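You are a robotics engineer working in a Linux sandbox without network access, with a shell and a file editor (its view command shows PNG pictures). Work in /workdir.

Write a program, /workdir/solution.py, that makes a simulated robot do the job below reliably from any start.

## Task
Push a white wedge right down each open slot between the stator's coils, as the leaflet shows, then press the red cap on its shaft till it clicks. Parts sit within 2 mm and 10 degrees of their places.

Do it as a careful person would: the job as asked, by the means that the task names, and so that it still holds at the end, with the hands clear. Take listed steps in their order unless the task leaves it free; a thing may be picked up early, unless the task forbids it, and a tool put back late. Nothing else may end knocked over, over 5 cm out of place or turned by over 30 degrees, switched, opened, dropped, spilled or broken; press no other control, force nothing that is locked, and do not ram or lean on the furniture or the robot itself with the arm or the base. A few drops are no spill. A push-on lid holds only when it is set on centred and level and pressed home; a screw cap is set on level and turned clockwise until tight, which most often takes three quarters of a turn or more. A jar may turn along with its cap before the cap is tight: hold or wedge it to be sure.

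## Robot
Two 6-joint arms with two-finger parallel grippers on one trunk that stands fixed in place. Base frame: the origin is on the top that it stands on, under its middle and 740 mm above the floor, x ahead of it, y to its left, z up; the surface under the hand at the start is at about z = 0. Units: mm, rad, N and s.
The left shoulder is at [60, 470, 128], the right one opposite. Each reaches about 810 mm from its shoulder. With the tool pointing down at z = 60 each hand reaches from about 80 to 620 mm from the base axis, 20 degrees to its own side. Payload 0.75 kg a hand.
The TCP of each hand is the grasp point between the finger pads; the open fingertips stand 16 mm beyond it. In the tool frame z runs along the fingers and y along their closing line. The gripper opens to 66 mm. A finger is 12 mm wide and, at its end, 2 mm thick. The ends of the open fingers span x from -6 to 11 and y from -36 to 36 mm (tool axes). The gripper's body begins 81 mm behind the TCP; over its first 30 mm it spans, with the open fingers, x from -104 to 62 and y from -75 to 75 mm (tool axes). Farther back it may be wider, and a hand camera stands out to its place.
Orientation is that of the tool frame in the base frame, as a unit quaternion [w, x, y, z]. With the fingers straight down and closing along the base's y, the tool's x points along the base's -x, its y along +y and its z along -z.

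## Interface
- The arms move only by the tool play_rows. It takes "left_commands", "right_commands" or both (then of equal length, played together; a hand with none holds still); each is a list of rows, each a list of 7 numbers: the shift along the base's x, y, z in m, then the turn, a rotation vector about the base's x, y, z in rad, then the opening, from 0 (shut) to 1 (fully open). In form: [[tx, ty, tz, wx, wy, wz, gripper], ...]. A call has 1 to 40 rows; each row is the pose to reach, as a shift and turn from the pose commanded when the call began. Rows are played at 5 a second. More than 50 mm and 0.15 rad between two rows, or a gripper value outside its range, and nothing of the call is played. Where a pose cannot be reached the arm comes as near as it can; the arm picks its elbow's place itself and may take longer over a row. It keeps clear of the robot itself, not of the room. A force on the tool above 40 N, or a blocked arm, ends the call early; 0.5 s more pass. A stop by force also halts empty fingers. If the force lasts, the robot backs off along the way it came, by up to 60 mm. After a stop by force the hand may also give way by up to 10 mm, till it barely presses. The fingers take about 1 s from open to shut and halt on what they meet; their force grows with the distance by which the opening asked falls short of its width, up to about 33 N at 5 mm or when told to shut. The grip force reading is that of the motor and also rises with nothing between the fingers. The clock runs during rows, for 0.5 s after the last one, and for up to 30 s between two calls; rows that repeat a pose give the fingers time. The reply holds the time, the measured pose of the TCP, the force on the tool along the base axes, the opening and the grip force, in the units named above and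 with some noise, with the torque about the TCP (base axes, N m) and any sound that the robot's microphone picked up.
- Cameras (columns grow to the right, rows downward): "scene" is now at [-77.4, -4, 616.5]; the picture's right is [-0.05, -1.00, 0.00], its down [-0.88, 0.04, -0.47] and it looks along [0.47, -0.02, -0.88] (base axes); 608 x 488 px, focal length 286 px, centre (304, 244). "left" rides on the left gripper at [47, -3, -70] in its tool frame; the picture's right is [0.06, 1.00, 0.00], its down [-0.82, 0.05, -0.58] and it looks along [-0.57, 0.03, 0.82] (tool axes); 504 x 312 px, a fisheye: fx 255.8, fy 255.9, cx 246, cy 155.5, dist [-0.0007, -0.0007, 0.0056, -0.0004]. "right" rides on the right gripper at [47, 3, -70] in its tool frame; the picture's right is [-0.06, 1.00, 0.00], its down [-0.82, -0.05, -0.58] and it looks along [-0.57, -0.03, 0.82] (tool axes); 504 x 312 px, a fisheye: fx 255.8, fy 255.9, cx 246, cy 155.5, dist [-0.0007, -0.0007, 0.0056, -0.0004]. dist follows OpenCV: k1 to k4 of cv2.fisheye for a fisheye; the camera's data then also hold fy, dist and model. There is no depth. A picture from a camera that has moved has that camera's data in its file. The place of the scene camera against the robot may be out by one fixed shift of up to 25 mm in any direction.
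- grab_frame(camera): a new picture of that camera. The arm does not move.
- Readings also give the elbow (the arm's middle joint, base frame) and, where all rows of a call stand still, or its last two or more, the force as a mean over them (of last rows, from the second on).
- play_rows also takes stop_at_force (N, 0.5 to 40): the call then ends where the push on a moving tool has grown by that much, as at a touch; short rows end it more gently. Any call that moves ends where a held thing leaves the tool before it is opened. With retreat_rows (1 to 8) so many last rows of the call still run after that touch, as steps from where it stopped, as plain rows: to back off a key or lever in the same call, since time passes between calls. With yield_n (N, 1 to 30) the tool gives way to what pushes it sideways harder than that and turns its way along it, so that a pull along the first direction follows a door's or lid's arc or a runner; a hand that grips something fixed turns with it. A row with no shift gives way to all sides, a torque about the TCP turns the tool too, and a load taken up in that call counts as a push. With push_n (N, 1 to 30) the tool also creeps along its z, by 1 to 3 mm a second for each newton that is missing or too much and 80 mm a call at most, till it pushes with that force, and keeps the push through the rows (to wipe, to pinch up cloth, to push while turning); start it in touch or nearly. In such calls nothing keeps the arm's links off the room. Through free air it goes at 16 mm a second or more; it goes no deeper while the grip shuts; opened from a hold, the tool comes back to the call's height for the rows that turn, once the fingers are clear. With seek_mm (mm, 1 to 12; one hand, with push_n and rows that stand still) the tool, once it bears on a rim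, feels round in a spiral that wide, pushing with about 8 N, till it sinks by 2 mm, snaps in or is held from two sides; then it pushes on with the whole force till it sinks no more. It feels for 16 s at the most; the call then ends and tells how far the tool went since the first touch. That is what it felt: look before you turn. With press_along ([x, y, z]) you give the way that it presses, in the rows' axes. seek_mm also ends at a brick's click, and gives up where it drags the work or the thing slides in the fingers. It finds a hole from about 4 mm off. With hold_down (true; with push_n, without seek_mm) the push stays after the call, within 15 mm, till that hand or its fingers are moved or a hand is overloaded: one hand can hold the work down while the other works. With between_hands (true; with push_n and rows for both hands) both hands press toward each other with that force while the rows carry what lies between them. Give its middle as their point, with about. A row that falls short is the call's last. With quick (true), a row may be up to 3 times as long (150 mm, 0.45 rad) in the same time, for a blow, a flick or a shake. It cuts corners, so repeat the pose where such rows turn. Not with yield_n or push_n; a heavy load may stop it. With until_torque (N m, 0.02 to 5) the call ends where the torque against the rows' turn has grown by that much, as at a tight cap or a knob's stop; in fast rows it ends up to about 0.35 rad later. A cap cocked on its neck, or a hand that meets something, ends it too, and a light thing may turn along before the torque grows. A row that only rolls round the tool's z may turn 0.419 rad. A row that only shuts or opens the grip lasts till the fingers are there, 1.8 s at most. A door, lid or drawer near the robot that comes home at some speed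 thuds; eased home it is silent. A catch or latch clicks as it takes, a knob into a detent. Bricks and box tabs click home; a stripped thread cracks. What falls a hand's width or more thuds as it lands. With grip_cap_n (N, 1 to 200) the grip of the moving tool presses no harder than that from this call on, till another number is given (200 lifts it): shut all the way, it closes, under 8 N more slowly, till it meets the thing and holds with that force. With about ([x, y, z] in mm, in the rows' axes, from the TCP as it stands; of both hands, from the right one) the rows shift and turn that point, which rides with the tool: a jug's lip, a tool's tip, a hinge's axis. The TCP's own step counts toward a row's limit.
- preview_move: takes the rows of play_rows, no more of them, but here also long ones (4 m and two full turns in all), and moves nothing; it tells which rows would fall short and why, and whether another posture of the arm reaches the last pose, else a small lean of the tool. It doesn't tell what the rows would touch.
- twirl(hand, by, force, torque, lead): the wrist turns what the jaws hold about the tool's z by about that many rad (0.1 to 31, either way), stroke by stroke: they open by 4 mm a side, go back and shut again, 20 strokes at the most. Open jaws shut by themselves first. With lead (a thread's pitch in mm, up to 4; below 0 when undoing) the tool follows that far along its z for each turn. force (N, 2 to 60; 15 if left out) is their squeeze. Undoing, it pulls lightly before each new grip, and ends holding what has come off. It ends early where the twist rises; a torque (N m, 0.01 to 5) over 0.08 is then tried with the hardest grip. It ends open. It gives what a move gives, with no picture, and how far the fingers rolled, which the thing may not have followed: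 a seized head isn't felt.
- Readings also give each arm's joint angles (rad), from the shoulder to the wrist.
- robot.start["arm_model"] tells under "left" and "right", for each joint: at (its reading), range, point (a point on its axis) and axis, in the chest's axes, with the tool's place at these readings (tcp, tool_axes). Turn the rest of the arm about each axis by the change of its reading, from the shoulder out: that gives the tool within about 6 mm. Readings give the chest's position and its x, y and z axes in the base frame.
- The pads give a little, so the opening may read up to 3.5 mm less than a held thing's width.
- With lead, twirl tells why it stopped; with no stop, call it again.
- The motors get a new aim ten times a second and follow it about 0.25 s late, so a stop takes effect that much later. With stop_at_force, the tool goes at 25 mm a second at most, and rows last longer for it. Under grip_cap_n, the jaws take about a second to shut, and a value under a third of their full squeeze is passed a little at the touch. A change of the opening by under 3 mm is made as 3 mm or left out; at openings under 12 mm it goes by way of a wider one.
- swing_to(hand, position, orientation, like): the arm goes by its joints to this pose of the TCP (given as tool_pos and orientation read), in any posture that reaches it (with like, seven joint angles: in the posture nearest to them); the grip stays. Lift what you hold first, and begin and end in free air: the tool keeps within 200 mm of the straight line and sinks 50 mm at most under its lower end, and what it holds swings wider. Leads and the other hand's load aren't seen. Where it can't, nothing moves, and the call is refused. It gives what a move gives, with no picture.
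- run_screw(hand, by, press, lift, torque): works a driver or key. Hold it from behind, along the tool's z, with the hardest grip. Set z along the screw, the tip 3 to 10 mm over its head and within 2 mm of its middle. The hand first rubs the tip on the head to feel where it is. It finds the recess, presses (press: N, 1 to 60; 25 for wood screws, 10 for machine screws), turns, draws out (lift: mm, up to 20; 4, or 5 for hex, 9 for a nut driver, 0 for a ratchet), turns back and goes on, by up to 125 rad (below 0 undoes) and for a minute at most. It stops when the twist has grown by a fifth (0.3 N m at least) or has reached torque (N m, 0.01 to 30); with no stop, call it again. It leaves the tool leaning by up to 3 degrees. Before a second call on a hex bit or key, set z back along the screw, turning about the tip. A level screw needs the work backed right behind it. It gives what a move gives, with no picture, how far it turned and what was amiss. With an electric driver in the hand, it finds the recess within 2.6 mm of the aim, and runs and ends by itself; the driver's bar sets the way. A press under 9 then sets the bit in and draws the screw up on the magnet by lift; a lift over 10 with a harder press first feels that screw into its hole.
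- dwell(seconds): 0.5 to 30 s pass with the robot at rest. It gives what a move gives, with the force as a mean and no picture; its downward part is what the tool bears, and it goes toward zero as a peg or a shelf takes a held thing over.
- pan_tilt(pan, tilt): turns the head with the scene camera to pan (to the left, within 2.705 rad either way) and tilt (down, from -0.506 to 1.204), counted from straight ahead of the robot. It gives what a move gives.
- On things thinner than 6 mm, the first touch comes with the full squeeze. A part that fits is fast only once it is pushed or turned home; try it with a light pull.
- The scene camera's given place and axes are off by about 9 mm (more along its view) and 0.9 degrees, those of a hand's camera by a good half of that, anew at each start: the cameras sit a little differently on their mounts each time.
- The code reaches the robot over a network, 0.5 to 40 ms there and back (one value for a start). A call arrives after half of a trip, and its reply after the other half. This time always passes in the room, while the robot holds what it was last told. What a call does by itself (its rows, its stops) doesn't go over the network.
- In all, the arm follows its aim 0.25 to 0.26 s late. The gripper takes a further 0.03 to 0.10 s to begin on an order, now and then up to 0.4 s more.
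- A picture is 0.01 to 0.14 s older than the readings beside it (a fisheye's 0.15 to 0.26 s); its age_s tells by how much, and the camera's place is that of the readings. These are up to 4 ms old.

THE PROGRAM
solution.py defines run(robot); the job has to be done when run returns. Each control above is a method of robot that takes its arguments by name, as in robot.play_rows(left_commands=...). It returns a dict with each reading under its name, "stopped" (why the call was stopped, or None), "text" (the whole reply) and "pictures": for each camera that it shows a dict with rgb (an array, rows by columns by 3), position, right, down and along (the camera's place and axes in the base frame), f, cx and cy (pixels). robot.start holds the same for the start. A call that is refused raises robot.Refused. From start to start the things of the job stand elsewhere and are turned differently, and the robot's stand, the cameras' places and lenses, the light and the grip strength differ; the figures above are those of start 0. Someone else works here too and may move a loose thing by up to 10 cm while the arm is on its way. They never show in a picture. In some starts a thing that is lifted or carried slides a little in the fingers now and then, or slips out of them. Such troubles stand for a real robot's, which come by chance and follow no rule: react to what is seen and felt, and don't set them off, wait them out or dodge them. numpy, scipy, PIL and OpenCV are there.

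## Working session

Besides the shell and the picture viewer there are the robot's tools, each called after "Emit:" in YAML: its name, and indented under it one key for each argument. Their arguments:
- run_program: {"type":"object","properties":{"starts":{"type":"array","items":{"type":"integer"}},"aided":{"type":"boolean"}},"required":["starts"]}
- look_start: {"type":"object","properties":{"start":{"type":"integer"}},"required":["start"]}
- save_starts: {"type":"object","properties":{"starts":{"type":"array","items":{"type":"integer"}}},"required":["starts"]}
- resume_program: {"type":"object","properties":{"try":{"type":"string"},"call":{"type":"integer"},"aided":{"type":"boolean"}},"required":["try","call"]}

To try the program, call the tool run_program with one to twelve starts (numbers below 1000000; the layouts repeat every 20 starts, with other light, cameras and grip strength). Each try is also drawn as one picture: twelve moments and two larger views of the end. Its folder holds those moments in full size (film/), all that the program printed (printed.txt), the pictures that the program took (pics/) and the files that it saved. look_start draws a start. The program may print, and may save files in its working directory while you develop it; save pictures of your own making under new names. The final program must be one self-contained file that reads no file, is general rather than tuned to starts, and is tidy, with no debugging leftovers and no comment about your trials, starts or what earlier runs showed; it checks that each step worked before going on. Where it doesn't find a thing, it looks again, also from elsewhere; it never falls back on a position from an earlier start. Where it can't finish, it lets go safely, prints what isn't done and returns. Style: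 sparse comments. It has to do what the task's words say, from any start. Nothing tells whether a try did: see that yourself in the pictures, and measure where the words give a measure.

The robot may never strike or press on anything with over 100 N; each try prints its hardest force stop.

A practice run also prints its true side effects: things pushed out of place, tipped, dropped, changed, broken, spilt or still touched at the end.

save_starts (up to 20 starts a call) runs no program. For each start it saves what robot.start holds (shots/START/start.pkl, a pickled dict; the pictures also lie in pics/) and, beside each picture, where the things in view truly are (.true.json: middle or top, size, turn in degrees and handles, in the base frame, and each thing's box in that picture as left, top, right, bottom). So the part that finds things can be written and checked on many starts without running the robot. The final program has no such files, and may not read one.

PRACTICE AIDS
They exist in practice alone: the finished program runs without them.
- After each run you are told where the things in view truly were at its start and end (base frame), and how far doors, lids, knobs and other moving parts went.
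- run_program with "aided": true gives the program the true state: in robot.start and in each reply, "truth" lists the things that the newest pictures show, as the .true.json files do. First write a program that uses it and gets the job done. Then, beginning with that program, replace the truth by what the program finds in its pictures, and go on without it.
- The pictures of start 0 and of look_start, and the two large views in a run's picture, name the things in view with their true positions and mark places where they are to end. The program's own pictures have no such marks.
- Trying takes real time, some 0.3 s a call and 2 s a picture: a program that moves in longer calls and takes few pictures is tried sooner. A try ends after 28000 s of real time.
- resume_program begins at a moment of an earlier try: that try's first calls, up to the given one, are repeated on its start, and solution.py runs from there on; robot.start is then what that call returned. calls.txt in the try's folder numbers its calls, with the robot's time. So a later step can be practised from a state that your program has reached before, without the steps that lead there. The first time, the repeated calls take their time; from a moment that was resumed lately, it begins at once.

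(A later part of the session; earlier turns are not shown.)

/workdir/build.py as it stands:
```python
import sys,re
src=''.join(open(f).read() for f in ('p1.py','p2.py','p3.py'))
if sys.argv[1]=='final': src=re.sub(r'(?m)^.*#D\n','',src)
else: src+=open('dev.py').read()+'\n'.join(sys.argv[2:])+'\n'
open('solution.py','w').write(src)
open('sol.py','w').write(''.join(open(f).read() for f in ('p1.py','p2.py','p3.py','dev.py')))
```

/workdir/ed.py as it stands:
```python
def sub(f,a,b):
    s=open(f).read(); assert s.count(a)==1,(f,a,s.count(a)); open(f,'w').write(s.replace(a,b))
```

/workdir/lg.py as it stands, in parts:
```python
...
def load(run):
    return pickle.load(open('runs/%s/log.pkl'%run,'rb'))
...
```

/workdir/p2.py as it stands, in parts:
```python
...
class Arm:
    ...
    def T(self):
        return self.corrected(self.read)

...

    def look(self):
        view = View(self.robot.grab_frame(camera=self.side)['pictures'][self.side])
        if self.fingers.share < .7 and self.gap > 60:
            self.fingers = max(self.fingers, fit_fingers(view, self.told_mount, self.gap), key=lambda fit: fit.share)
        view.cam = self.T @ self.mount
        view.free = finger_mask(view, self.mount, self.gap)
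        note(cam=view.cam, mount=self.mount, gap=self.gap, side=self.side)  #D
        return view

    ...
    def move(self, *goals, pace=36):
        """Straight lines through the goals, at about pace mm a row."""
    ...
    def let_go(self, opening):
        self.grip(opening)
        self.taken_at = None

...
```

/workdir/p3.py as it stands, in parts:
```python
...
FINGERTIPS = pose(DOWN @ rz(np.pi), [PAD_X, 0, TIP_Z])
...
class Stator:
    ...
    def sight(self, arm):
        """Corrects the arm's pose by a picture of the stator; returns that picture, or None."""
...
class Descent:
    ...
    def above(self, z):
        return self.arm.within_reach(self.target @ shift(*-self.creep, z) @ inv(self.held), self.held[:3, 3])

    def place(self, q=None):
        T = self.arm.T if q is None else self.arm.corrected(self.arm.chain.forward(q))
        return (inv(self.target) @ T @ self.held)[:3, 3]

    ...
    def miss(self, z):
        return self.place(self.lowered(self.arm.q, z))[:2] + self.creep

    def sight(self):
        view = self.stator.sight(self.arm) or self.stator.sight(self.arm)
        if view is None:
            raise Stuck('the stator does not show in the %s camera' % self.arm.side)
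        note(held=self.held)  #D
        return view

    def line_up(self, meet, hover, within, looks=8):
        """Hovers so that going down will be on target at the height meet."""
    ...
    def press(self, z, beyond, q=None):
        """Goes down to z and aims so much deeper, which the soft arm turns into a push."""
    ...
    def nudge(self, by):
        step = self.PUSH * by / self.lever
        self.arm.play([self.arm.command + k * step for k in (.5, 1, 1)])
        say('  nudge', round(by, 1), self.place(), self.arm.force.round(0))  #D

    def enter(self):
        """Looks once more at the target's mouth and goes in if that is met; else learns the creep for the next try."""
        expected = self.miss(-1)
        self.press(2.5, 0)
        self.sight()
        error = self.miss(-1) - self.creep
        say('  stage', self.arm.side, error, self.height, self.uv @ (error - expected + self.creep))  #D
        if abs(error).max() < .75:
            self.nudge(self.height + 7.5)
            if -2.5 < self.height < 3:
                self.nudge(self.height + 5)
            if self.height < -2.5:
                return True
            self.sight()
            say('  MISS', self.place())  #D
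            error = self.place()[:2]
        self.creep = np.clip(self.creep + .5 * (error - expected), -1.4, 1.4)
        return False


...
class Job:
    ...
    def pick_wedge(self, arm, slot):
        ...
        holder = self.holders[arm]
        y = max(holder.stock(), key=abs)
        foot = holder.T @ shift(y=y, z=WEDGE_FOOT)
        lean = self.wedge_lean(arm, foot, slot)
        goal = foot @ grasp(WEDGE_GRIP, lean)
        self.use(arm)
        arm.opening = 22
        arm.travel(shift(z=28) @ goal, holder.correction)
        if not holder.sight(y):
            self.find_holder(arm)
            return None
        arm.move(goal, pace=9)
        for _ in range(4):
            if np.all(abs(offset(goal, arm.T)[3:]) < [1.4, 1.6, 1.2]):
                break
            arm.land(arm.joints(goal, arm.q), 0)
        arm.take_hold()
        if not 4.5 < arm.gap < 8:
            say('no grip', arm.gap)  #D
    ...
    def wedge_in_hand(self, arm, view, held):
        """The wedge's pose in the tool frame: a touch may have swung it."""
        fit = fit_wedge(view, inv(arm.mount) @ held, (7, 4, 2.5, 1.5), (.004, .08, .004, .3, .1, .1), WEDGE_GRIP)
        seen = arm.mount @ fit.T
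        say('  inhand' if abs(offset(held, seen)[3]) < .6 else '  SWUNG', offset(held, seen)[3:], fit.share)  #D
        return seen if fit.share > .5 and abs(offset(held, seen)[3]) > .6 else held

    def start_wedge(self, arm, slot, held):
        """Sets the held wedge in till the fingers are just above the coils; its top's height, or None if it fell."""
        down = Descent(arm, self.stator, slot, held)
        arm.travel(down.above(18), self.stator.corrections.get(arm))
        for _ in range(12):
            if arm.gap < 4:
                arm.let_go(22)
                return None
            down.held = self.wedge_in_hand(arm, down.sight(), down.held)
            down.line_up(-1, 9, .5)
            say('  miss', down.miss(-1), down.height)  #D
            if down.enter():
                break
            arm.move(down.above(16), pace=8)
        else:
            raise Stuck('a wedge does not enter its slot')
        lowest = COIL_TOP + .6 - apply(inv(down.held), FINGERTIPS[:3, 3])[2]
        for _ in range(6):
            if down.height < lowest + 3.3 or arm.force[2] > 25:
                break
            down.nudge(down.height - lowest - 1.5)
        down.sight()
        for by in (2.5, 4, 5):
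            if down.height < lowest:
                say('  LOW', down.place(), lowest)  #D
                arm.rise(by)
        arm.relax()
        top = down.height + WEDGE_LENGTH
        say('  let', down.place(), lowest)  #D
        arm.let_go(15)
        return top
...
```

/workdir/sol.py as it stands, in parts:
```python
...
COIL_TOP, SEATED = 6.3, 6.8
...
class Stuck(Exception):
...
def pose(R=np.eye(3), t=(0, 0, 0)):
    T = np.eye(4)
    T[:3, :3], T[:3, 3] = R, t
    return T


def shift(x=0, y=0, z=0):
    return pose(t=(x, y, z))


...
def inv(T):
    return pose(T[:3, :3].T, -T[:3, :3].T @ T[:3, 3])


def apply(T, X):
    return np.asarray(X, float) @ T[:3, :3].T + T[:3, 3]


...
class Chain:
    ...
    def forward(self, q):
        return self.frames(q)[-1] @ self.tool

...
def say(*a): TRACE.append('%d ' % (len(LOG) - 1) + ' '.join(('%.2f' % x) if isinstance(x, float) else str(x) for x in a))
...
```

```bash
cd /workdir && python3 t22.py 025 026; cat runs/02[456]_*/trace.txt | grep ' let ' | sed 's/.*\[//; s/\]//' | awk '{print $3}' | sort -n | awk '{a[NR]=$1} END{print a[1],a[2],a[int(NR/2)],a[NR-5],a[NR-2],a[NR-1],a[NR]}'; sed -n '/^5[0-9] /,/^95 /p' runs/026_start75/trace.txt | head -40
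```

```text
('025_start46', 347) [ -0.08   0.09   0.04   0.49 102.    -1.  ]
unfinished ('026_start56', 239) [-2.65 -1.13  0.45  0.41 62.  ]
192 [ -0.17   0.31   0.03   0.68 117.58   0.06] [ 0.33  0.77  0.15  0.1  22.67  0.23]
[ 0.03 -0.01  0.04  0.17  0.04  1.  ]
[ 0.02 -0.    0.07  0.07] 0.22751235378762333
-13.95 -13.9 -11.21 -8.97 -8.18 -7.96 -5.31
50   inhand [ 0.37 -0.06  0.  ] 0.80
61   miss [-0.38 -0.19] 10.93
62   press 2.50 0 [-0.02 -0.69  2.49] [-1. -9. -1.]
63   stage right [-0.07 -0.88] 1.78 [-0.27  0.03]
65   SWUNG [ 0.95 -0.17  0.01] 0.85
73   miss [-0.01 -0.22] 8.94
74   press 2.50 0 [-0.58 -0.19  8.15] [-1. -3.  8.]
75   stage right [-0.21  0.34] 7.77 [ 0.22 -0.8 ]
76   nudge 15.30 [-0.49  0.39  7.77] [ -2. -11.  21.]
77   MISS [-0.39  0.43  7.83]
79   inhand [-0.09 -0.04 -0.  ] 0.67
82   miss [0.28 0.23] 9.27
83   press 2.50 0 [-0.   -0.27  3.  ] [-0. -3.  4.]
84   stage right [ 0.38 -0.04] 2.82 [ 0.03 -0.33]
85   nudge 10.30 [ 0.74 -0.11 -2.95] [-1. -0.  8.]
86   nudge 8.20 [ 0.79 -0.16 -8.91] [ 1.  7. 15.]
87   nudge 2.30 [  0.94  -0.11 -12.59] [ 1. -1. 11.]
88   LOW [  0.9   -0.06 -12.98] -12.68
89   LOW [  0.85  -0.22 -13.19] -12.68
91   let [  0.99   0.22 -11.97] -12.68
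96   press 19.00 17.23 [ 0.72 -2.02  7.32] [-0. -6.  9.]
97   home [ 0.98 -1.83  7.08]
99   white [nan nan nan nan nan nan nan nan nan nan 1.7 2.  1.6 0.  0.1 nan]
99 SLOT 13 right
106 picked -60 lean 0 [ 1.02 -0.   35.14] [-0.1   0.66 -0.21  0.29  0.25 -0.06] 0.86 6.10
108   inhand [-0.12  0.    0.  ] 0.65
110   miss [-0.48 -0.07] 9.62
111   press 2.50 0 [-1.16 -0.36  4.52] [-0. -1.  5.]
112   stage right [-0.91 -0.28] 3.78 [ 0.39 -0.18]
114   inhand [ 0.06 -0.11 -0.  ] 0.82
123   miss [0.28 0.  ] 9.27
124   press 2.50 0 [ 0.35 -0.49  3.38] [-1. -1.  4.]
125   stage right [0.66 0.09] 2.92 [ 0.01 -0.68]
126   nudge 10.40 [ 0.54  0.31 -5.86] [-1.  0.  8.]
127   nudge 5.00 [ 0.43  0.12 -8.76] [-2. -6.  6.]
128   nudge 2.10 [ 0.44  0.14 -9.45] [-1. -0.  8.]
130   let [ 0.34  0.07 -9.87] -12.33
135   press 21.10 19.33 [ 0.11 -0.55  7.22] [ -2. -11.   9.]
136   home [ 0.08 -0.89  6.65]
138   white [nan nan nan nan nan nan nan nan nan nan 1.5 1.3 1.5 1.7 0.  0.2]
```

```bash
cd /workdir && sed -n '1,/^50 /p' runs/026_start75/trace.txt | tail -22 | cut -c1-170; grep -n ' let ' runs/02[456]_*/trace.txt | grep -E -- '-5.31|-7.96'; cat > t24.py <<'E'
from lg import *
import glob,sys
for d in sys.argv[1:]:
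    st,L=load(d)
    for i,e in enumerate(L):
        if e.get('tag')=='lifted':
            g=L[i-2]; ch=Chain(st,e['side'])
            c0=L[i-3]['T'][:3,3]-ch.forward(L[i-3]['q'])[:3,3]; c1=L[i-1]['T'][:3,3]-ch.forward(L[i-1]['q'])[:3,3]
            j=max(k for k in range(i-2) if L[k].get('call')=='grab_frame')
            print(d,i,e['side'],c1-c0,'pre',L[j]['fit']['count'],round(L[j]['fit']['share'],2),'grip',g['fit']['count'],round(g['fit']['share'],2),e['held'][:3,3])
E
python3 t24.py 026_start75 026_start56
```

```text
7   white [0.3 0.1 0.  0.  0.  0.  1.5 1.6 1.4 1.4 nan nan nan nan nan nan]
10   white [0.4 nan nan nan nan nan nan 1.9 1.6 1.9 1.9 0.1 0.  0.1 0.1 0.1]
10 tops [0.3 0.1 0.  0.  0.  0.  1.5 1.6 1.4 1.4 1.9 0.1 0.  0.1 0.1 0.1]
12 holder 248.33 118 0.83 {-100: True, -60: True, -20: True, 20: True, 60: True, 100: True}
12 SLOT 11 right
19 picked -100 lean 0 [ 3.18  0.   37.23] [-0.24  0.62 -0.2  -0.16 -0.33  0.  ] 0.97 6.10
21   inhand [ 0.09  0.01 -0.  ] 0.59
24   miss [-0.34 -0.19] 10.16
25   press 2.50 0 [-0.21 -0.1   0.21] [ -2. -13.  -3.]
26   stage right [-0.44  0.4 ] -0.26 [ 0.08 -1.19]
27   nudge 7.20 [-0.18  0.27 -3.34] [-1. -7.  3.]
28   nudge 9.50 [ 0.23 -0.04 -7.69] [-1.  3. 12.]
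29   nudge 5.10 [  0.84  -0.07 -14.33] [-2. -6.  9.]
30   LOW [  0.72  -0.23 -15.08] -14.34
31   LOW [  1.15   0.04 -14.76] -14.34
33   let [  1.42  -0.08 -13.95] -14.34
38   press 17.00 15.25 [-0.57 -0.78  7.46] [-1. -5. 10.]
39   home [-0.44 -0.55  6.68]
41   white [nan nan nan nan nan nan nan nan 1.6 1.9 2.2 1.4 0.  0.  nan nan]
41 SLOT 12 right
48 picked 100 lean 0 [ 3.09 -0.   35.58] [-0.09  0.47 -0.15 -0.03  0.19  0.  ] 0.71 6.10
50   inhand [ 0.37 -0.06  0.  ] 0.80
runs/025_start40/trace.txt:15:41   let [ 0.02 -0.04 -7.96] -10.60
runs/026_start51/trace.txt:156:361   let [-0.16  0.4  -5.31] -12.94
026_start75 19 right [-0.75 -0.5  -0.1 ] pre 163 0.82 grip 136 0.75 [ 3.18  0.   37.23]
026_start75 48 right [ 0.1  -0.32  0.1 ] pre 168 0.84 grip 150 0.84 [ 3.09 -0.   35.58]
026_start75 106 right [-1.21  0.08 -0.18] pre 163 0.74 grip 143 0.68 [ 1.02 -0.   35.14]
026_start75 145 right [ 0.24 -0.56 -0.04] pre 170 0.83 grip 153 0.81 [ 2.52  0.   36.12]
026_start75 181 right [-0.54 -0.3   0.  ] pre 147 0.72 grip 129 0.68 [ 2.88  0.   36.75]
026_start75 211 right [ 0.41 -0.22  0.21] pre 130 0.69 grip 130 0.75 [ 2.88  0.   35.54]
026_start75 251 left [ 0.75 -0.96  0.27] pre 164 0.85 grip 93 0.68 [ 3.29  0.   34.46]
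026_start75 290 left [-0.05 -0.56  0.31] pre 156 0.75 grip 119 0.7 [ 4.37 -0.   35.28]
026_start75 320 left [ 0.52 -0.43  0.13] pre 125 0.62 grip 93 0.53 [ 4.12  0.   36.68]
026_start75 349 left [-0.68 -0.43 -0.21] pre 135 0.69 grip 109 0.67 [ 4.32  0.   35.89]
026_start75 384 left [ 0.64 -0.83  0.04] pre 127 0.69 grip 96 0.64 [ 4.79  0.   36.27]
026_start56 19 left [-0.74  1.46  1.27] pre 99 0.61 grip 76 0.54 [ 4.6   0.   36.97]
026_start56 87 left [-0.19  0.61  0.57] pre 134 0.89 grip 114 0.84 [ 1.84  0.   36.47]
026_start56 128 left [-0.77  0.53 -0.57] pre 116 0.6 grip 85 0.51 [ 3.    0.   35.68]
026_start56 161 left [-0.1   0.65  0.5 ] pre 142 0.76 grip 112 0.69 [ 2.14 -0.   37.07]
026_start56 205 left [-0.96  0.99 -0.11] pre 100 0.54 grip 91 0.54 [ 3.54  0.   36.81]
026_start56 239 left [ 3.17 -1.4  -2.65] pre 101 0.55 grip 62 0.41 [ 7.33 -0.   33.58]
```

```bash
cd /workdir && sed -n '144,166p' runs/026_start51/trace.txt | cut -c1-150; sed -n '/^347 /,/^380 /p' runs/025_start46/trace.txt | cut -c1-150 | head -30
```

```text
332   home [0.66 0.03 7.02]
334   white [nan nan nan nan nan nan nan nan nan 1.8 1.6 1.5 0.  0.1 nan nan]
334 SLOT 12 right
341 picked -20 lean 0 [ 3.93 -0.   35.81] [ 0.23  0.2  -0.03  0.26  0.32 -0.03] 0.82 6.20
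343   inhand [ 0.09 -0.1   0.  ] 0.70
353   miss [-0.07  0.2 ] 6.98
354   press 2.50 0 [-0.34 -0.11  0.62] [-11. -22.  -6.]
355   stage right [-0.38 -0.25] -1.30 [ 0.21 -0.05]
356   nudge 6.20 [-0.52  0.09 -3.19] [1. 2. 7.]
357   nudge 8.30 [-0.06  0.06 -9.05] [2. 4. 9.]
358   nudge 2.40 [  0.11  -0.16 -13.89] [-11. -21.  -0.]
359   LOW [  0.15   0.   -13.51] -12.94
361   let [-0.16  0.4  -5.31] -12.94
366   press 25.70 23.89 [-0.17  0.29  6.78] [ -8. -14.   5.]
367   home [-0.43  0.21  7.02]
369   white [nan nan nan nan nan nan nan nan nan nan 1.5 1.4 1.6 0.  1.3 nan]
369 SLOT 13 right
376 picked 20 lean 0 [ 4.47 -0.   35.28] [ 0.39  0.32 -0.06  0.2   0.2  -0.06] 0.90 6.20
378   inhand [-0.14 -0.06  0.  ] 0.68
385   miss [0.14 0.25] 9.72
386   press 2.50 0 [-0.65  0.1   0.84] [-6. -8. -1.]
387   stage right [-0.49  0.58] -0.31 [ 0.79 -0.31]
388   nudge 7.20 [-0.22 -0.1  -6.26] [-13. -22.  -4.]
347 picked -20 lean 4 [ 5.89 -0.   36.01] [ 0.01  0.35  0.22  0.04  0.01 -0.02] 0.80 6.20
349   inhand [0.26 0.07 0.  ] 0.63
354   miss [0.   0.24] 9.44
355   press 2.50 0 [-0.55 -0.47  2.37] [-6. -8. -0.]
356   stage right [0.26 0.67] 1.30 [ 0.19 -1.1 ]
357   nudge 8.80 [-0.21  1.32  0.6 ] [-11. -15.   3.]
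358   nudge 5.60 [-1.17  1.17  0.18] [ -9. -10.   9.]
359   MISS [-1.3   1.35  0.42]
361   SWUNG [1.67 0.18 0.05] 0.70
365   miss [ 0.25 -0.3 ] 7.64
366   press 2.50 0 [ 0.22 -1.52  1.55] [-11. -13.  -4.]
367   stage right [ 0.36 -0.66] 0.75 [ 0.71 -0.45]
368   nudge 8.20 [ 0.   -0.24 -1.15] [-2. -2.  7.]
369   nudge 3.80 [ 0.16  0.31 -3.05] [-6. -8.  6.]
370   nudge 8.80 [ 0.06  0.11 -6.73] [-4. -5. 11.]
371   nudge 5.10 [  0.18   0.2  -13.11] [ -8. -10.   8.]
372   LOW [  0.34  -0.15 -13.75] -13.32
374   let [  0.65  -1.34 -11.45] -13.32
381   press 6.80 6 [-2.27 -1.15 12.96] [-10. -13.   8.]
383   press 6.80 12 [-2.14 -0.63  9.25] [ 2.  3. 16.]
384   home [-1.95 -0.69  7.95]
387   press 6.80 6 [-2.33  0.95  7.62] [-11. -16.   3.]
389   press 6.80 12 [-2.4   0.84  7.67] [-1.  1. 14.]
391   press 6.80 19 [-2.43  1.01  6.95] [ 1.  1. 19.]
392   home [-2.55  0.93  6.71]
394   white [nan nan nan nan nan nan nan nan nan nan 1.2 1.5 1.8 0.  1.7 nan]
394 SLOT 13 right
402 picked 20 lean 0 [ 3.62  0.   33.73] [-0.08  0.38 -0.02  0.24  0.   -0.07] 0.79 6.40
404   inhand [ 0.    0.07 -0.  ] 0.73
410   miss [0.03 0.2 ] 9.79
```

```bash
cd /workdir && cp p3.py p3_026.py && cp p2.py p2_026.py && cat > e1.py <<'E'
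from ed import sub
sub('p2.py','''    def look(self):
''','''    def raised(self, held, by):
        """Moves a pose in the tool frame that much up, along the line of sight, where pictures tell least."""
        ray = (held - self.mount)[:3, 3]
        return pose(t=ray * by / (self.T[2, :3] @ ray)) @ held

    def look(self):
''')
sub('p3.py','''    def enter(self):
        """Looks once more at the target's mouth and goes in if that is met; else learns the creep for the next try."""
        expected = self.miss(-1)
        self.press(2.5, 0)
        self.sight()
        error = self.miss(-1) - self.creep
        say('  stage', self.arm.side, error, self.height, self.uv @ (error - expected + self.creep))  #D
        if abs(error).max() < .75:
            self.nudge(self.height + 7.5)
            if -2.5 < self.height < 3:
                self.nudge(self.height + 5)
            if self.height < -2.5:
                return True
            self.sight()
            say('  MISS', self.place())  #D
            error = self.place()[:2]
        self.creep = np.clip(self.creep + .5 * (error - expected), -1.4, 1.4)
        return False
''','''    def enter(self, within):
        """Looks once more at the slot's mouth and goes in if that is met; else learns from it for the next try."""
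        expected = self.miss(-1)
        self.press(2.5, 0)
        self.sight()
        error = self.miss(-1) - self.creep
        say('  stage', self.arm.side, error, self.height, self.uv @ (error - expected + self.creep))  #D
        if abs(error).max() < within:
            self.nudge(min(self.height + 7.5, 11))
            if -2.5 < self.height < 3:
                self.nudge(self.height + 5)
            if self.height < -2.5:
                return True
            self.sight()
            say('  MISS', self.place())  #D
            error = self.place()[:2]
        self.creep = np.clip(self.creep + .5 * (error - expected), -1.4, 1.4)
        if self.height > COIL_TOP:
            self.rests_at(COIL_TOP)
        return False

    def rests_at(self, z):
        say('  RESTS', self.height, z)  #D
        self.held = self.arm.raised(self.held, np.clip(z - self.height, -2.5, 2.5))
''')
sub('p3.py','''        for _ in range(12):
            if arm.gap < 4:
                arm.let_go(22)
                return None
            down.held = self.wedge_in_hand(arm, down.sight(), down.held)
            down.line_up(-1, 9, .5)
            say('  miss', down.miss(-1), down.height)  #D
            if down.enter():
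                break
            arm.move(down.above(16), pace=8)
        else:
            raise Stuck('a wedge does not enter its slot')
        lowest = COIL_TOP + .6 - apply(inv(down.held), FINGERTIPS[:3, 3])[2]
        for _ in range(6):
            if down.height < lowest + 3.3 or arm.force[2] > 25:
                break
            down.nudge(down.height - lowest - 1.5)
        down.sight()
''','''        for attempt in range(16):
            if arm.gap < 4:
                arm.let_go(22)
                return None
            down.held = self.wedge_in_hand(arm, down.sight(), down.held)
            lowest = COIL_TOP + .6 - apply(inv(down.held), FINGERTIPS[:3, 3])[2]
            down.line_up(-1, 9, .5)
            say('  miss', down.miss(-1), down.height)  #D
            if down.enter(.75 + .025 * attempt):
                for _ in range(6):
                    if down.height < lowest + 3.3 or arm.force[2] > 25:
                        break
                    down.nudge(down.height - lowest - 1.5)
                if down.height < -5:
                    break
                down.rests_at(0)
            arm.move(shift(z=12 - down.height) @ arm.T, down.above(16), pace=8)
        else:
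            raise Stuck('a wedge does not enter its slot')
        down.sight()
''')
sub('p3.py','''        holder.sight(y)
        held = inv(arm.T) @ foot
''','''        before = arm.T
        holder.sight(y)
        jump = (arm.T - before)[2, 3]
        held = arm.raised(inv(arm.T) @ foot, jump - np.clip(jump, -.8, .8))
''')
E
python3 e1.py && python3 build.py dev LIMIT=16 && python3 -c "import solution"
```

```text
(no output)
```

Emit:
run_program:
  starts: [56,53,57,58,76,96,60,61,62,63,64,69]

```text
start 56: the program ran to its end; ended at 596 s after 485 calls; force stops 0; side effects: none; picture: runs/027_start56/film.png
truly, at the start (base frame, mm): hard slot wedge middle [203.0, 225.0, 22.0], turned -111.0 degrees; hard slot wedge middle [240.0, 211.0, 22.0], turned -111.0 degrees; hard slot wedge middle [277.0, 197.0, 22.0], turned -111.0 degrees; hard slot wedge middle [315.0, 183.0, 22.0], turned -111.0 degrees; hard slot wedge middle [352.0, 169.0, 22.0], turned -111.0 degrees; hard slot wedge middle [103.0, -240.0, 22.0], turned -101.0 degrees; hard slot wedge middle [143.0, -248.0, 22.0], turned -101.0 degrees; hard slot wedge middle [182.0, -255.0, 22.0], turned -101.0 degrees; hard slot wedge middle [221.0, -262.0, 22.0], turned -101.0 degrees; hard slot wedge middle [261.0, -270.0, 22.0], turned -101.0 degrees; shaft cap middle [199.0, -51.0, 12.0], turned -86.0 degrees; half-wedged stator middle [310.0, -50.0, 74.0], turned -90.0 degrees; wedge holder middle [296.0, 190.0, 8.0], turned -111.0 degrees; wedge holder middle [202.0, -259.0, 8.0], turned -101.0 degrees; wedging leaflet middle [575.0, -174.0, 133.0], turned -96.0 degrees
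truly, at the end (base frame, mm): hard slot wedge middle [310.0, -2.0, 101.0], turned -90.0 degrees; hard slot wedge middle [276.0, -16.0, 101.0], turned -45.0 degrees; hard slot wedge middle [262.0, -49.0, 101.0], turned -1.0 degrees; hard slot wedge middle [266.0, -31.0, 101.0], turned -23.0 degrees; hard slot wedge middle [292.0, -6.0, 101.0], turned -68.0 degrees; hard slot wedge middle [328.0, -6.0, 101.0], turned -113.0 degrees; hard slot wedge middle [266.0, -68.0, 101.0], turned -158.0 degrees; hard slot wedge middle [276.0, -83.0, 101.0], turned -135.0 degrees; hard slot wedge middle [310.0, -97.0, 101.0], turned -91.0 degrees; hard slot wedge middle [328.0, -94.0, 101.0], turned -67.0 degrees; hard slot wedge middle [291.0, -94.0, 101.0], turned -113.0 degrees; shaft cap middle [310.0, -50.0, 130.0], turned -54.0 degrees; wedge holder middle [201.0, -260.0, 8.0], turned -101.0 degrees; wedge holder middle [301.0, 188.0, 8.0], turned -111.0 degrees; wedging leaflet middle [575.0, -174.0, 133.0], turned -96.0 degrees; half-wedged stator middle [310.0, -50.0, 74.0], turned -90.0 degrees
Every slot holds a wedge and the cap has clicked.

start 53: the program ran to its end; ended at 527 s after 425 calls; force stops 0; side effects: none; picture: runs/027_start53/film.png
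truly, at the start (base frame, mm): hard slot wedge middle [83.0, 218.0, 22.0], turned -87.0 degrees; hard slot wedge middle [123.0, 220.0, 22.0], turned -87.0 degrees; hard slot wedge middle [163.0, 222.0, 22.0], turned -87.0 degrees; hard slot wedge middle [203.0, 224.0, 22.0], turned -87.0 degrees; hard slot wedge middle [243.0, 226.0, 22.0], turned -87.0 degrees; hard slot wedge middle [283.0, 228.0, 22.0], turned -87.0 degrees; hard slot wedge middle [231.0, -273.0, 22.0], turned -69.0 degrees; hard slot wedge middle [269.0, -258.0, 22.0], turned -69.0 degrees; hard slot wedge middle [306.0, -244.0, 22.0], turned -69.0 degrees; hard slot wedge middle [343.0, -230.0, 22.0], turned -69.0 degrees; hard slot wedge middle [381.0, -216.0, 22.0], turned -69.0 degrees; shaft cap middle [89.0, -81.0, 12.0], turned -116.0 degrees; half-wedged stator middle [260.0, 0.0, 74.0], turned -90.0 degrees; wedge holder middle [325.0, -237.0, 8.0], turned -69.0 degrees; wedge holder middle [183.0, 223.0, 8.0], turned -87.0 degrees; wedging leaflet middle [545.0, 115.0, 133.0], turned -101.0 degrees
truly, at the end (base frame, mm): hard slot wedge middle [260.0, 47.0, 101.0], turned -89.0 degrees; hard slot wedge middle [226.0, 33.0, 101.0], turned -44.0 degrees; hard slot wedge middle [216.0, 18.0, 101.0], turned -22.0 degrees; hard slot wedge middle [242.0, 43.0, 101.0], turned -67.0 degrees; hard slot wedge middle [278.0, 44.0, 101.0], turned -112.0 degrees; hard slot wedge middle [216.0, -19.0, 101.0], turned -157.0 degrees; hard slot wedge middle [260.0, -48.0, 101.0], turned -90.0 degrees; hard slot wedge middle [279.0, -44.0, 101.0], turned -67.0 degrees; hard slot wedge middle [242.0, -44.0, 101.0], turned -112.0 degrees; shaft cap middle [260.0, 0.0, 130.0], turned -135.0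 degrees; wedge holder middle [325.0, -237.0, 8.0], turned -69.0 degrees; wedge holder middle [183.0, 224.0, 8.0], turned -87.0 degrees; wedging leaflet middle [545.0, 115.0, 133.0], turned -101.0 degrees; half-wedged stator middle [260.0, 0.0, 74.0], turned -90.0 degrees
Every slot holds a wedge and the cap has clicked.

start 57: the program ran to its end; ended at 505 s after 431 calls; force stops 0; side effects: none; picture: runs/027_start57/film.png
truly, at the start (base frame, mm): hard slot wedge middle [156.0, 245.0, 22.0], turned -98.0 degrees; hard slot wedge middle [196.0, 240.0, 22.0], turned -98.0 degrees; hard slot wedge middle [235.0, 235.0, 22.0], turned -98.0 degrees; hard slot wedge middle [275.0, 229.0, 22.0], turned -98.0 degrees; hard slot wedge middle [315.0, 224.0, 22.0], turned -98.0 degrees; hard slot wedge middle [354.0, 219.0, 22.0], turned -98.0 degrees; hard slot wedge middle [200.0, -194.0, 22.0], turned -97.0 degrees; hard slot wedge middle [239.0, -199.0, 22.0], turned -97.0 degrees; hard slot wedge middle [279.0, -204.0, 22.0], turned -97.0 degrees; hard slot wedge middle [319.0, -208.0, 22.0], turned -97.0 degrees; hard slot wedge middle [358.0, -213.0, 22.0], turned -97.0 degrees; shaft cap middle [86.0, -107.0, 12.0], turned -87.0 degrees; half-wedged stator middle [260.0, 0.0, 74.0], turned -90.0 degrees; wedge holder middle [299.0, -206.0, 8.0], turned -97.0 degrees; wedge holder middle [255.0, 232.0, 8.0], turned -98.0 degrees; wedging leaflet middle [609.0, -12.0, 133.0], turned -89.0 degrees
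truly, at the end (base frame, mm): hard slot wedge middle [260.0, 48.0, 101.0], turned -90.0 degrees; hard slot wedge middle [227.0, 33.0, 101.0], turned -45.0 degrees; hard slot wedge middle [213.0, 0.0, 101.0], turned 0.0 degrees; hard slot wedge middle [217.0, 18.0, 101.0], turned -22.0 degrees; hard slot wedge middle [242.0, 44.0, 101.0], turned -67.0 degrees; hard slot wedge middle [278.0, 44.0, 101.0], turned -112.0 degrees; hard slot wedge middle [217.0, -18.0, 101.0], turned -157.0 degrees; hard slot wedge middle [261.0, -47.0, 101.0], turned -89.0 degrees; hard slot wedge middle [279.0, -43.0, 101.0], turned -67.0 degrees; hard slot wedge middle [243.0, -44.0, 101.0], turned -112.0 degrees; shaft cap middle [261.0, 0.0, 130.0], turned -104.0 degrees; wedge holder middle [299.0, -206.0, 8.0], turned -97.0 degrees; wedge holder middle [248.0, 234.0, 8.0], turned -98.0 degrees; half-wedged stator middle [261.0, 0.0, 74.0], turned -89.0 degrees
Every slot holds a wedge and the cap has clicked.

start 58: the program ran to its end; ended at 475 s after 387 calls; force stops 0; side effects: none; picture: runs/027_start58/film.png
truly, at the start (base frame, mm): hard slot wedge middle [107.0, 239.0, 22.0], turned -94.0 degrees; hard slot wedge middle [147.0, 236.0, 22.0], turned -94.0 degrees; hard slot wedge middle [187.0, 233.0, 22.0], turned -94.0 degrees; hard slot wedge middle [227.0, 230.0, 22.0], turned -94.0 degrees; hard slot wedge middle [267.0, 227.0, 22.0], turned -94.0 degrees; hard slot wedge middle [307.0, 225.0, 22.0], turned -94.0 degrees; hard slot wedge middle [137.0, -271.0, 22.0], turned -73.0 degrees; hard slot wedge middle [175.0, -259.0, 22.0], turned -73.0 degrees; hard slot wedge middle [214.0, -247.0, 22.0], turned -73.0 degrees; hard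 slot wedge middle [252.0, -235.0, 22.0], turned -73.0 degrees; hard slot wedge middle [290.0, -224.0, 22.0], turned -73.0 degrees; shaft cap middle [158.0, -130.0, 12.0], turned -100.0 degrees; half-wedged stator middle [260.0, 0.0, 74.0], turned -90.0 degrees; wedge holder middle [207.0, 232.0, 8.0], turned -94.0 degrees; wedge holder middle [233.0, -241.0, 8.0], turned -73.0 degrees; wedging leaflet middle [544.0, 5.0, 133.0], turned -103.0 degrees
truly, at the end (base frame, mm): hard slot wedge middle [260.0, 48.0, 101.0], turned -90.0 degrees; hard slot wedge middle [226.0, 34.0, 101.0], turned -45.0 degrees; hard slot wedge middle [213.0, 0.0, 101.0], turned 0.0 degrees; hard slot wedge middle [216.0, 18.0, 101.0], turned -22.0 degrees; hard slot wedge middle [242.0, 44.0, 101.0], turned -68.0 degrees; hard slot wedge middle [278.0, 44.0, 101.0], turned -113.0 degrees; hard slot wedge middle [260.0, -47.0, 101.0], turned -90.0 degrees; hard slot wedge middle [278.0, -44.0, 101.0], turned -67.0 degrees; shaft cap middle [260.0, 0.0, 130.0], turned -170.0 degrees; wedge holder middle [226.0, -244.0, 8.0], turned -73.0 degrees; wedge holder middle [209.0, 232.0, 8.0], turned -94.0 degrees; half-wedged stator middle [260.0, 0.0, 74.0], turned -90.0 degrees; wedging leaflet middle [544.0, 5.0, 133.0], turned -103.0 degrees
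Every slot holds a wedge and the cap has clicked.

start 76: the program ran to its end; ended at 666 s after 545 calls; force stops 0; side effects: none; picture: runs/027_start76/film.png
truly, at the start (base frame, mm): hard slot wedge middle [203.0, 225.0, 22.0], turned -111.0 degrees; hard slot wedge middle [240.0, 211.0, 22.0], turned -111.0 degrees; hard slot wedge middle [277.0, 197.0, 22.0], turned -111.0 degrees; hard slot wedge middle [315.0, 183.0, 22.0], turned -111.0 degrees; hard slot wedge middle [352.0, 169.0, 22.0], turned -111.0 degrees; hard slot wedge middle [390.0, 154.0, 22.0], turned -111.0 degrees; hard slot wedge middle [103.0, -240.0, 22.0], turned -101.0 degrees; hard slot wedge middle [143.0, -248.0, 22.0], turned -101.0 degrees; hard slot wedge middle [182.0, -255.0, 22.0], turned -101.0 degrees; hard slot wedge middle [221.0, -262.0, 22.0], turned -101.0 degrees; hard slot wedge middle [261.0, -270.0, 22.0], turned -101.0 degrees; shaft cap middle [199.0, -51.0, 12.0], turned -86.0 degrees; half-wedged stator middle [310.0, -50.0, 74.0], turned -90.0 degrees; wedge holder middle [296.0, 190.0, 8.0], turned -111.0 degrees; wedge holder middle [202.0, -259.0, 8.0], turned -101.0 degrees; wedging leaflet middle [575.0, -174.0, 133.0], turned -96.0 degrees
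truly, at the end (base frame, mm): hard slot wedge middle [310.0, -2.0, 101.0], turned -90.0 degrees; hard slot wedge middle [276.0, -16.0, 101.0], turned -45.0 degrees; hard slot wedge middle [262.0, -50.0, 101.0], turned 0.0 degrees; hard slot wedge middle [266.0, -32.0, 101.0], turned -22.0 degrees; hard slot wedge middle [292.0, -6.0, 101.0], turned -67.0 degrees; hard slot wedge middle [328.0, -6.0, 101.0], turned -112.0 degrees; hard slot wedge middle [266.0, -68.0, 101.0], turned -157.0 degrees; hard slot wedge middle [310.0, -97.0, 101.0], turned -90.0 degrees; hard slot wedge middle [328.0, -94.0, 101.0], turned -67.0 degrees; hard slot wedge middle [292.0, -94.0, 101.0], turned -112.0 degrees; shaft cap middle [310.0, -50.0, 130.0], turned -68.0 degrees; wedge holder middle [201.0, -259.0, 8.0], turned -101.0 degrees; wedge holder middle [298.0, 189.0, 8.0], turned -111.0 degrees; wedging leaflet middle [575.0, -174.0, 133.0], turned -96.0 degrees; half-wedged stator middle [310.0, -50.0, 74.0], turned -90.0 degrees
Every slot holds a wedge and the cap has clicked.

start 96: the program ran to its end; ended at 550 s after 448 calls; force stops 0; side effects: none; picture: runs/027_start96/film.png
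truly, at the start (base frame, mm): hard slot wedge middle [203.0, 225.0, 22.0], turned -111.0 degrees; hard slot wedge middle [240.0, 211.0, 22.0], turned -111.0 degrees; hard slot wedge middle [277.0, 197.0, 22.0], turned -111.0 degrees; hard slot wedge middle [315.0, 183.0, 22.0], turned -111.0 degrees; hard slot wedge middle [352.0, 169.0, 22.0], turned -111.0 degrees; hard slot wedge middle [390.0, 154.0, 22.0], turned -111.0 degrees; hard slot wedge middle [103.0, -240.0, 22.0], turned -101.0 degrees; hard slot wedge middle [143.0, -248.0, 22.0], turned -101.0 degrees; hard slot wedge middle [182.0, -255.0, 22.0], turned -101.0 degrees; hard slot wedge middle [221.0, -262.0, 22.0], turned -101.0 degrees; hard slot wedge middle [261.0, -270.0, 22.0], turned -101.0 degrees; shaft cap middle [199.0, -51.0, 12.0], turned -86.0 degrees; half-wedged stator middle [310.0, -50.0, 74.0], turned -90.0 degrees; wedge holder middle [296.0, 190.0, 8.0], turned -111.0 degrees; wedge holder middle [202.0, -259.0, 8.0], turned -101.0 degrees; wedging leaflet middle [575.0, -174.0, 133.0], turned -96.0 degrees
truly, at the end (base frame, mm): hard slot wedge middle [310.0, -2.0, 101.0], turned -90.0 degrees; hard slot wedge middle [276.0, -16.0, 101.0], turned -44.0 degrees; hard slot wedge middle [266.0, -32.0, 101.0], turned -22.0 degrees; hard slot wedge middle [292.0, -6.0, 101.0], turned -68.0 degrees; hard slot wedge middle [328.0, -6.0, 101.0], turned -113.0 degrees; hard slot wedge middle [266.0, -68.0, 101.0], turned -157.0 degrees; hard slot wedge middle [310.0, -97.0, 101.0], turned -90.0 degrees; hard slot wedge middle [328.0, -94.0, 101.0], turned -67.0 degrees; hard slot wedge middle [292.0, -94.0, 101.0], turned -113.0 degrees; shaft cap middle [310.0, -50.0, 130.0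], turned -50.0 degrees; wedge holder middle [202.0, -259.0, 8.0], turned -101.0 degrees; wedge holder middle [300.0, 188.0, 8.0], turned -111.0 degrees; wedging leaflet middle [575.0, -174.0, 133.0], turned -96.0 degrees; half-wedged stator middle [310.0, -50.0, 74.0], turned -90.0 degrees
Every slot holds a wedge and the cap has clicked.

start 60: the program ran to its end; ended at 525 s after 415 calls; force stops 0; side effects: none; picture: runs/027_start60/film.png
truly, at the start (base frame, mm): hard slot wedge middle [166.0, 273.0, 22.0], turned -113.0 degrees; hard slot wedge middle [203.0, 257.0, 22.0], turned -113.0 degrees; hard slot wedge middle [240.0, 242.0, 22.0], turned -113.0 degrees; hard slot wedge middle [276.0, 226.0, 22.0], turned -113.0 degrees; hard slot wedge middle [313.0, 210.0, 22.0], turned -113.0 degrees; hard slot wedge middle [350.0, 195.0, 22.0], turned -113.0 degrees; hard slot wedge middle [113.0, -254.0, 22.0], turned -81.0 degrees; hard slot wedge middle [152.0, -248.0, 22.0], turned -81.0 degrees; hard slot wedge middle [192.0, -242.0, 22.0], turned -81.0 degrees; hard slot wedge middle [231.0, -236.0, 22.0], turned -81.0 degrees; hard slot wedge middle [271.0, -230.0, 22.0], turned -81.0 degrees; shaft cap middle [161.0, -77.0, 12.0], turned -105.0 degrees; half-wedged stator middle [260.0, 0.0, 74.0], turned -90.0 degrees; wedge holder middle [258.0, 234.0, 8.0], turned -113.0 degrees; wedge holder middle [212.0, -239.0, 8.0], turned -81.0 degrees; wedging leaflet middle [567.0, 37.0, 133.0], turned -100.0 degrees
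truly, at the end (base frame, mm): hard slot wedge middle [260.0, 48.0, 101.0], turned -90.0 degrees; hard slot wedge middle [226.0, 34.0, 101.0], turned -45.0 degrees; hard slot wedge middle [212.0, 0.0, 101.0], turned 0.0 degrees; hard slot wedge middle [216.0, 18.0, 101.0], turned -22.0 degrees; hard slot wedge middle [242.0, 44.0, 101.0], turned -68.0 degrees; hard slot wedge middle [278.0, 44.0, 101.0], turned -112.0 degrees; hard slot wedge middle [216.0, -18.0, 101.0], turned -157.0 degrees; hard slot wedge middle [226.0, -33.0, 101.0], turned -135.0 degrees; hard slot wedge middle [260.0, -47.0, 101.0], turned -90.0 degrees; hard slot wedge middle [278.0, -44.0, 101.0], turned -67.0 degrees; hard slot wedge middle [242.0, -44.0, 101.0], turned -113.0 degrees; shaft cap middle [260.0, 0.0, 130.0], turned -81.0 degrees; wedge holder middle [256.0, 235.0, 8.0], turned -113.0 degrees; wedge holder middle [212.0, -241.0, 8.0], turned -81.0 degrees; half-wedged stator middle [260.0, 0.0, 74.0], turned -90.0 degrees; wedging leaflet middle [567.0, 37.0, 133.0], turned -100.0 degrees
Every slot holds a wedge and the cap has clicked.

start 61: the program ran to its end; ended at 315 s after 254 calls; force stops 0; side effects: none; picture: runs/027_start61/film.png
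truly, at the start (base frame, mm): hard slot wedge middle [178.0, 214.0, 22.0], turned -114.0 degrees; hard slot wedge middle [214.0, 198.0, 22.0], turned -114.0 degrees; hard slot wedge middle [251.0, 182.0, 22.0], turned -114.0 degrees; hard slot wedge middle [288.0, 166.0, 22.0], turned -114.0 degrees; hard slot wedge middle [324.0, 150.0, 22.0], turned -114.0 degrees; hard slot wedge middle [361.0, 134.0, 22.0], turned -114.0 degrees; hard slot wedge middle [82.0, -231.0, 22.0], turned -85.0 degrees; hard slot wedge middle [122.0, -227.0, 22.0], turned -85.0 degrees; hard slot wedge middle [161.0, -223.0, 22.0], turned -85.0 degrees; hard slot wedge middle [201.0, -219.0, 22.0], turned -85.0 degrees; hard slot wedge middle [241.0, -215.0, 22.0], turned -85.0 degrees; shaft cap middle [109.0, 7.0, 12.0], turned -78.0 degrees; half-wedged stator middle [260.0, 0.0, 74.0], turned -90.0 degrees; wedge holder middle [269.0, 174.0, 8.0], turned -114.0 degrees; wedge holder middle [181.0, -221.0, 8.0], turned -85.0 degrees; wedging leaflet middle [567.0, 52.0, 133.0], turned -98.0 degrees
truly, at the end (base frame, mm): hard slot wedge middle [226.0, 34.0, 101.0], turned -45.0 degrees; hard slot wedge middle [213.0, 0.0, 101.0], turned 0.0 degrees; hard slot wedge middle [216.0, 18.0, 101.0], turned -23.0 degrees; hard slot wedge middle [242.0, 44.0, 101.0], turned -67.0 degrees; hard slot wedge middle [82.0, -231.0, 22.0], turned -85.0 degrees; hard slot wedge middle [122.0, -227.0, 22.0], turned -85.0 degrees; hard slot wedge middle [161.0, -223.0, 22.0], turned -85.0 degrees; hard slot wedge middle [201.0, -219.0, 22.0], turned -85.0 degrees; hard slot wedge middle [241.0, -215.0, 22.0], turned -85.0 degrees; shaft cap middle [109.0, 7.0, 12.0], turned -78.0 degrees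; wedge holder middle [269.0, 174.0, 8.0], turned -114.0 degrees; wedge holder middle [181.0, -221.0, 8.0], turned -85.0 degrees; half-wedged stator middle [260.0, 0.0, 74.0], turned -90.0 degrees; wedging leaflet middle [567.0, 52.0, 133.0], turned -98.0 degrees
Not done: 5 wedge(s) and the cap; a slot stays open.

start 62: the program ran to its end; ended at 669 s after 507 calls; force stops 0; side effects: none; picture: runs/027_start62/film.png
truly, at the start (base frame, mm): hard slot wedge middle [100.0, 214.0, 22.0], turned -101.0 degrees; hard slot wedge middle [140.0, 207.0, 22.0], turned -101.0 degrees; hard slot wedge middle [179.0, 199.0, 22.0], turned -101.0 degrees; hard slot wedge middle [218.0, 191.0, 22.0], turned -101.0 degrees; hard slot wedge middle [257.0, 184.0, 22.0], turned -101.0 degrees; hard slot wedge middle [297.0, 176.0, 22.0], turned -101.0 degrees; hard slot wedge middle [191.0, -202.0, 22.0], turned -73.0 degrees; hard slot wedge middle [229.0, -190.0, 22.0], turned -73.0 degrees; hard slot wedge middle [267.0, -178.0, 22.0], turned -73.0 degrees; hard slot wedge middle [305.0, -166.0, 22.0], turned -73.0 degrees; hard slot wedge middle [344.0, -154.0, 22.0], turned -73.0 degrees; shaft cap middle [231.0, -74.0, 12.0], turned 23.0 degrees; half-wedged stator middle [310.0, 50.0, 74.0], turned -90.0 degrees; wedge holder middle [286.0, -172.0, 8.0], turned -73.0 degrees; wedge holder middle [198.0, 195.0, 8.0], turned -101.0 degrees; wedging leaflet middle [573.0, -2.0, 133.0], turned -78.0 degrees
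truly, at the end (base frame, mm): hard slot wedge middle [310.0, 97.0, 101.0], turned -90.0 degrees; hard slot wedge middle [276.0, 83.0, 101.0], turned -45.0 degrees; hard slot wedge middle [262.0, 50.0, 101.0], turned 0.0 degrees; hard slot wedge middle [266.0, 68.0, 101.0], turned -22.0 degrees; hard slot wedge middle [292.0, 94.0, 101.0], turned -67.0 degrees; hard slot wedge middle [328.0, 94.0, 101.0], turned -113.0 degrees; hard slot wedge middle [266.0, 32.0, 101.0], turned -158.0 degrees; hard slot wedge middle [310.0, 2.0, 101.0], turned -90.0 degrees; hard slot wedge middle [328.0, 6.0, 101.0], turned -68.0 degrees; hard slot wedge middle [292.0, 6.0, 101.0], turned -113.0 degrees; shaft cap middle [310.0, 50.0, 130.0], turned 27.0 degrees; wedge holder middle [202.0, 194.0, 8.0], turned -101.0 degrees; wedge holder middle [288.0, -172.0, 8.0], turned -73.0 degrees; half-wedged stator middle [310.0, 50.0, 74.0], turned -90.0 degrees
Every slot holds a wedge and the cap has clicked.

start 63: the program ran to its end; ended at 529 s after 434 calls; force stops 0; side effects: none; picture: runs/027_start63/film.png
truly, at the start (base frame, mm): hard slot wedge middle [230.0, 228.0, 22.0], turned -105.0 degrees; hard slot wedge middle [269.0, 218.0, 22.0], turned -105.0 degrees; hard slot wedge middle [307.0, 207.0, 22.0], turned -105.0 degrees; hard slot wedge middle [346.0, 197.0, 22.0], turned -105.0 degrees; hard slot wedge middle [385.0, 187.0, 22.0], turned -105.0 degrees; hard slot wedge middle [423.0, 176.0, 22.0], turned -105.0 degrees; hard slot wedge middle [249.0, -226.0, 22.0], turned -88.0 degrees; hard slot wedge middle [289.0, -225.0, 22.0], turned -88.0 degrees; hard slot wedge middle [328.0, -224.0, 22.0], turned -88.0 degrees;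 hard slot wedge middle [368.0, -223.0, 22.0], turned -88.0 degrees; shaft cap middle [148.0, -57.0, 12.0], turned -96.0 degrees; half-wedged stator middle [360.0, 0.0, 74.0], turned -90.0 degrees; wedge holder middle [327.0, 202.0, 8.0], turned -105.0 degrees; wedge holder middle [348.0, -223.0, 8.0], turned -88.0 degrees; wedging leaflet middle [617.0, 9.0, 133.0], turned -90.0 degrees
truly, at the end (base frame, mm): hard slot wedge middle [360.0, 48.0, 101.0], turned -90.0 degrees; hard slot wedge middle [326.0, 34.0, 101.0], turned -44.0 degrees; hard slot wedge middle [312.0, 0.0, 101.0], turned 0.0 degrees; hard slot wedge middle [316.0, 18.0, 101.0], turned -22.0 degrees; hard slot wedge middle [341.0, 44.0, 101.0], turned -67.0 degrees; hard slot wedge middle [378.0, 44.0, 101.0], turned -112.0 degrees; hard slot wedge middle [316.0, -18.0, 101.0], turned -158.0 degrees; hard slot wedge middle [327.0, -34.0, 101.0], turned -135.0 degrees; hard slot wedge middle [360.0, -47.0, 101.0], turned -90.0 degrees; hard slot wedge middle [378.0, -44.0, 101.0], turned -67.0 degrees; hard slot wedge middle [342.0, -44.0, 101.0], turned -112.0 degrees; shaft cap middle [360.0, 0.0, 130.0], turned -119.0 degrees; wedge holder middle [348.0, -223.0, 8.0], turned -88.0 degrees; wedge holder middle [327.0, 204.0, 8.0], turned -105.0 degrees; half-wedged stator middle [360.0, 0.0, 74.0], turned -90.0 degrees
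Every slot holds a wedge and the cap has clicked.

start 64: the program ran to its end; ended at 550 s after 455 calls; force stops 0; side effects: none; picture: runs/027_start64/film.png
truly, at the start (base frame, mm): hard slot wedge middle [185.0, 161.0, 22.0], turned -61.0 degrees; hard slot wedge middle [220.0, 181.0, 22.0], turned -61.0 degrees; hard slot wedge middle [255.0, 200.0, 22.0], turned -61.0 degrees; hard slot wedge middle [290.0, 220.0, 22.0], turned -61.0 degrees; hard slot wedge middle [325.0, 240.0, 22.0], turned -61.0 degrees; hard slot wedge middle [359.0, 259.0, 22.0], turned -61.0 degrees; hard slot wedge middle [253.0, -229.0, 22.0], turned -86.0 degrees; hard slot wedge middle [293.0, -226.0, 22.0], turned -86.0 degrees; hard slot wedge middle [333.0, -223.0, 22.0], turned -86.0 degrees; hard slot wedge middle [372.0, -221.0, 22.0], turned -86.0 degrees; hard slot wedge middle [412.0, -218.0, 22.0], turned -86.0 degrees; shaft cap middle [161.0, 19.0, 12.0], turned -90.0 degrees; half-wedged stator middle [360.0, 0.0, 74.0], turned -90.0 degrees; wedge holder middle [272.0, 210.0, 8.0], turned -61.0 degrees; wedge holder middle [352.0, -222.0, 8.0], turned -86.0 degrees
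truly, at the end (base frame, mm): hard slot wedge middle [360.0, 48.0, 101.0], turned -89.0 degrees; hard slot wedge middle [326.0, 34.0, 101.0], turned -45.0 degrees; hard slot wedge middle [312.0, 0.0, 101.0], turned 0.0 degrees; hard slot wedge middle [316.0, 18.0, 101.0], turned -22.0 degrees; hard slot wedge middle [342.0, 44.0, 101.0], turned -68.0 degrees; hard slot wedge middle [378.0, 44.0, 101.0], turned -113.0 degrees; hard slot wedge middle [316.0, -18.0, 101.0], turned -158.0 degrees; hard slot wedge middle [326.0, -33.0, 101.0], turned -135.0 degrees; hard slot wedge middle [342.0, -44.0, 101.0], turned -113.0 degrees; shaft cap middle [360.0, 0.0, 130.0], turned -66.0 degrees; wedge holder middle [352.0, -222.0, 8.0], turned -86.0 degrees; wedge holder middle [273.0, 211.0, 8.0], turned -61.0 degrees; half-wedged stator middle [360.0, 0.0, 74.0], turned -90.0 degrees
Every slot holds a wedge and the cap has clicked.

start 69: the program ran to its end; ended at 481 s after 382 calls; force stops 0; side effects: none; picture: runs/027_start69/film.png
truly, at the start (base frame, mm): hard slot wedge middle [258.0, -233.0, 22.0], turned 101.0 degrees; hard slot wedge middle [219.0, -241.0, 22.0], turned 101.0 degrees; hard slot wedge middle [179.0, -249.0, 22.0], turned 101.0 degrees; hard slot wedge middle [140.0, -257.0, 22.0], turned 101.0 degrees; hard slot wedge middle [101.0, -265.0, 22.0], turned 101.0 degrees; hard slot wedge middle [62.0, -273.0, 22.0], turned 101.0 degrees; hard slot wedge middle [278.0, 171.0, 22.0], turned 93.0 degrees; hard slot wedge middle [238.0, 169.0, 22.0], turned 93.0 degrees; hard slot wedge middle [198.0, 167.0, 22.0], turned 93.0 degrees; hard slot wedge middle [158.0, 165.0, 22.0], turned 93.0 degrees; hard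 slot wedge middle [118.0, 164.0, 22.0], turned 93.0 degrees; shaft cap middle [161.0, 43.0, 12.0], turned 87.0 degrees; half-wedged stator middle [140.0, -50.0, 74.0], turned 90.0 degrees; wedge holder middle [178.0, 166.0, 8.0], turned 93.0 degrees; wedge holder middle [160.0, -253.0, 8.0], turned 101.0 degrees
truly, at the end (base frame, mm): hard slot wedge middle [187.0, -52.0, 101.0], turned 179.0 degrees; hard slot wedge middle [183.0, -70.0, 101.0], turned 157.0 degrees; hard slot wedge middle [184.0, -34.0, 101.0], turned 21.0 degrees; hard slot wedge middle [174.0, -18.0, 101.0], turned 44.0 degrees; hard slot wedge middle [141.0, -3.0, 101.0], turned 88.0 degrees; hard slot wedge middle [123.0, -6.0, 101.0], turned 111.0 degrees; hard slot wedge middle [159.0, -7.0, 101.0], turned 66.0 degrees; shaft cap middle [140.0, -51.0, 130.0], turned 107.0 degrees; wedge holder middle [159.0, -256.0, 8.0], turned 101.0 degrees; wedge holder middle [178.0, 167.0, 8.0], turned 93.0 degrees; half-wedged stator middle [140.0, -51.0, 74.0], turned 89.0 degrees
Every slot holds a wedge and the cap has clicked.
```

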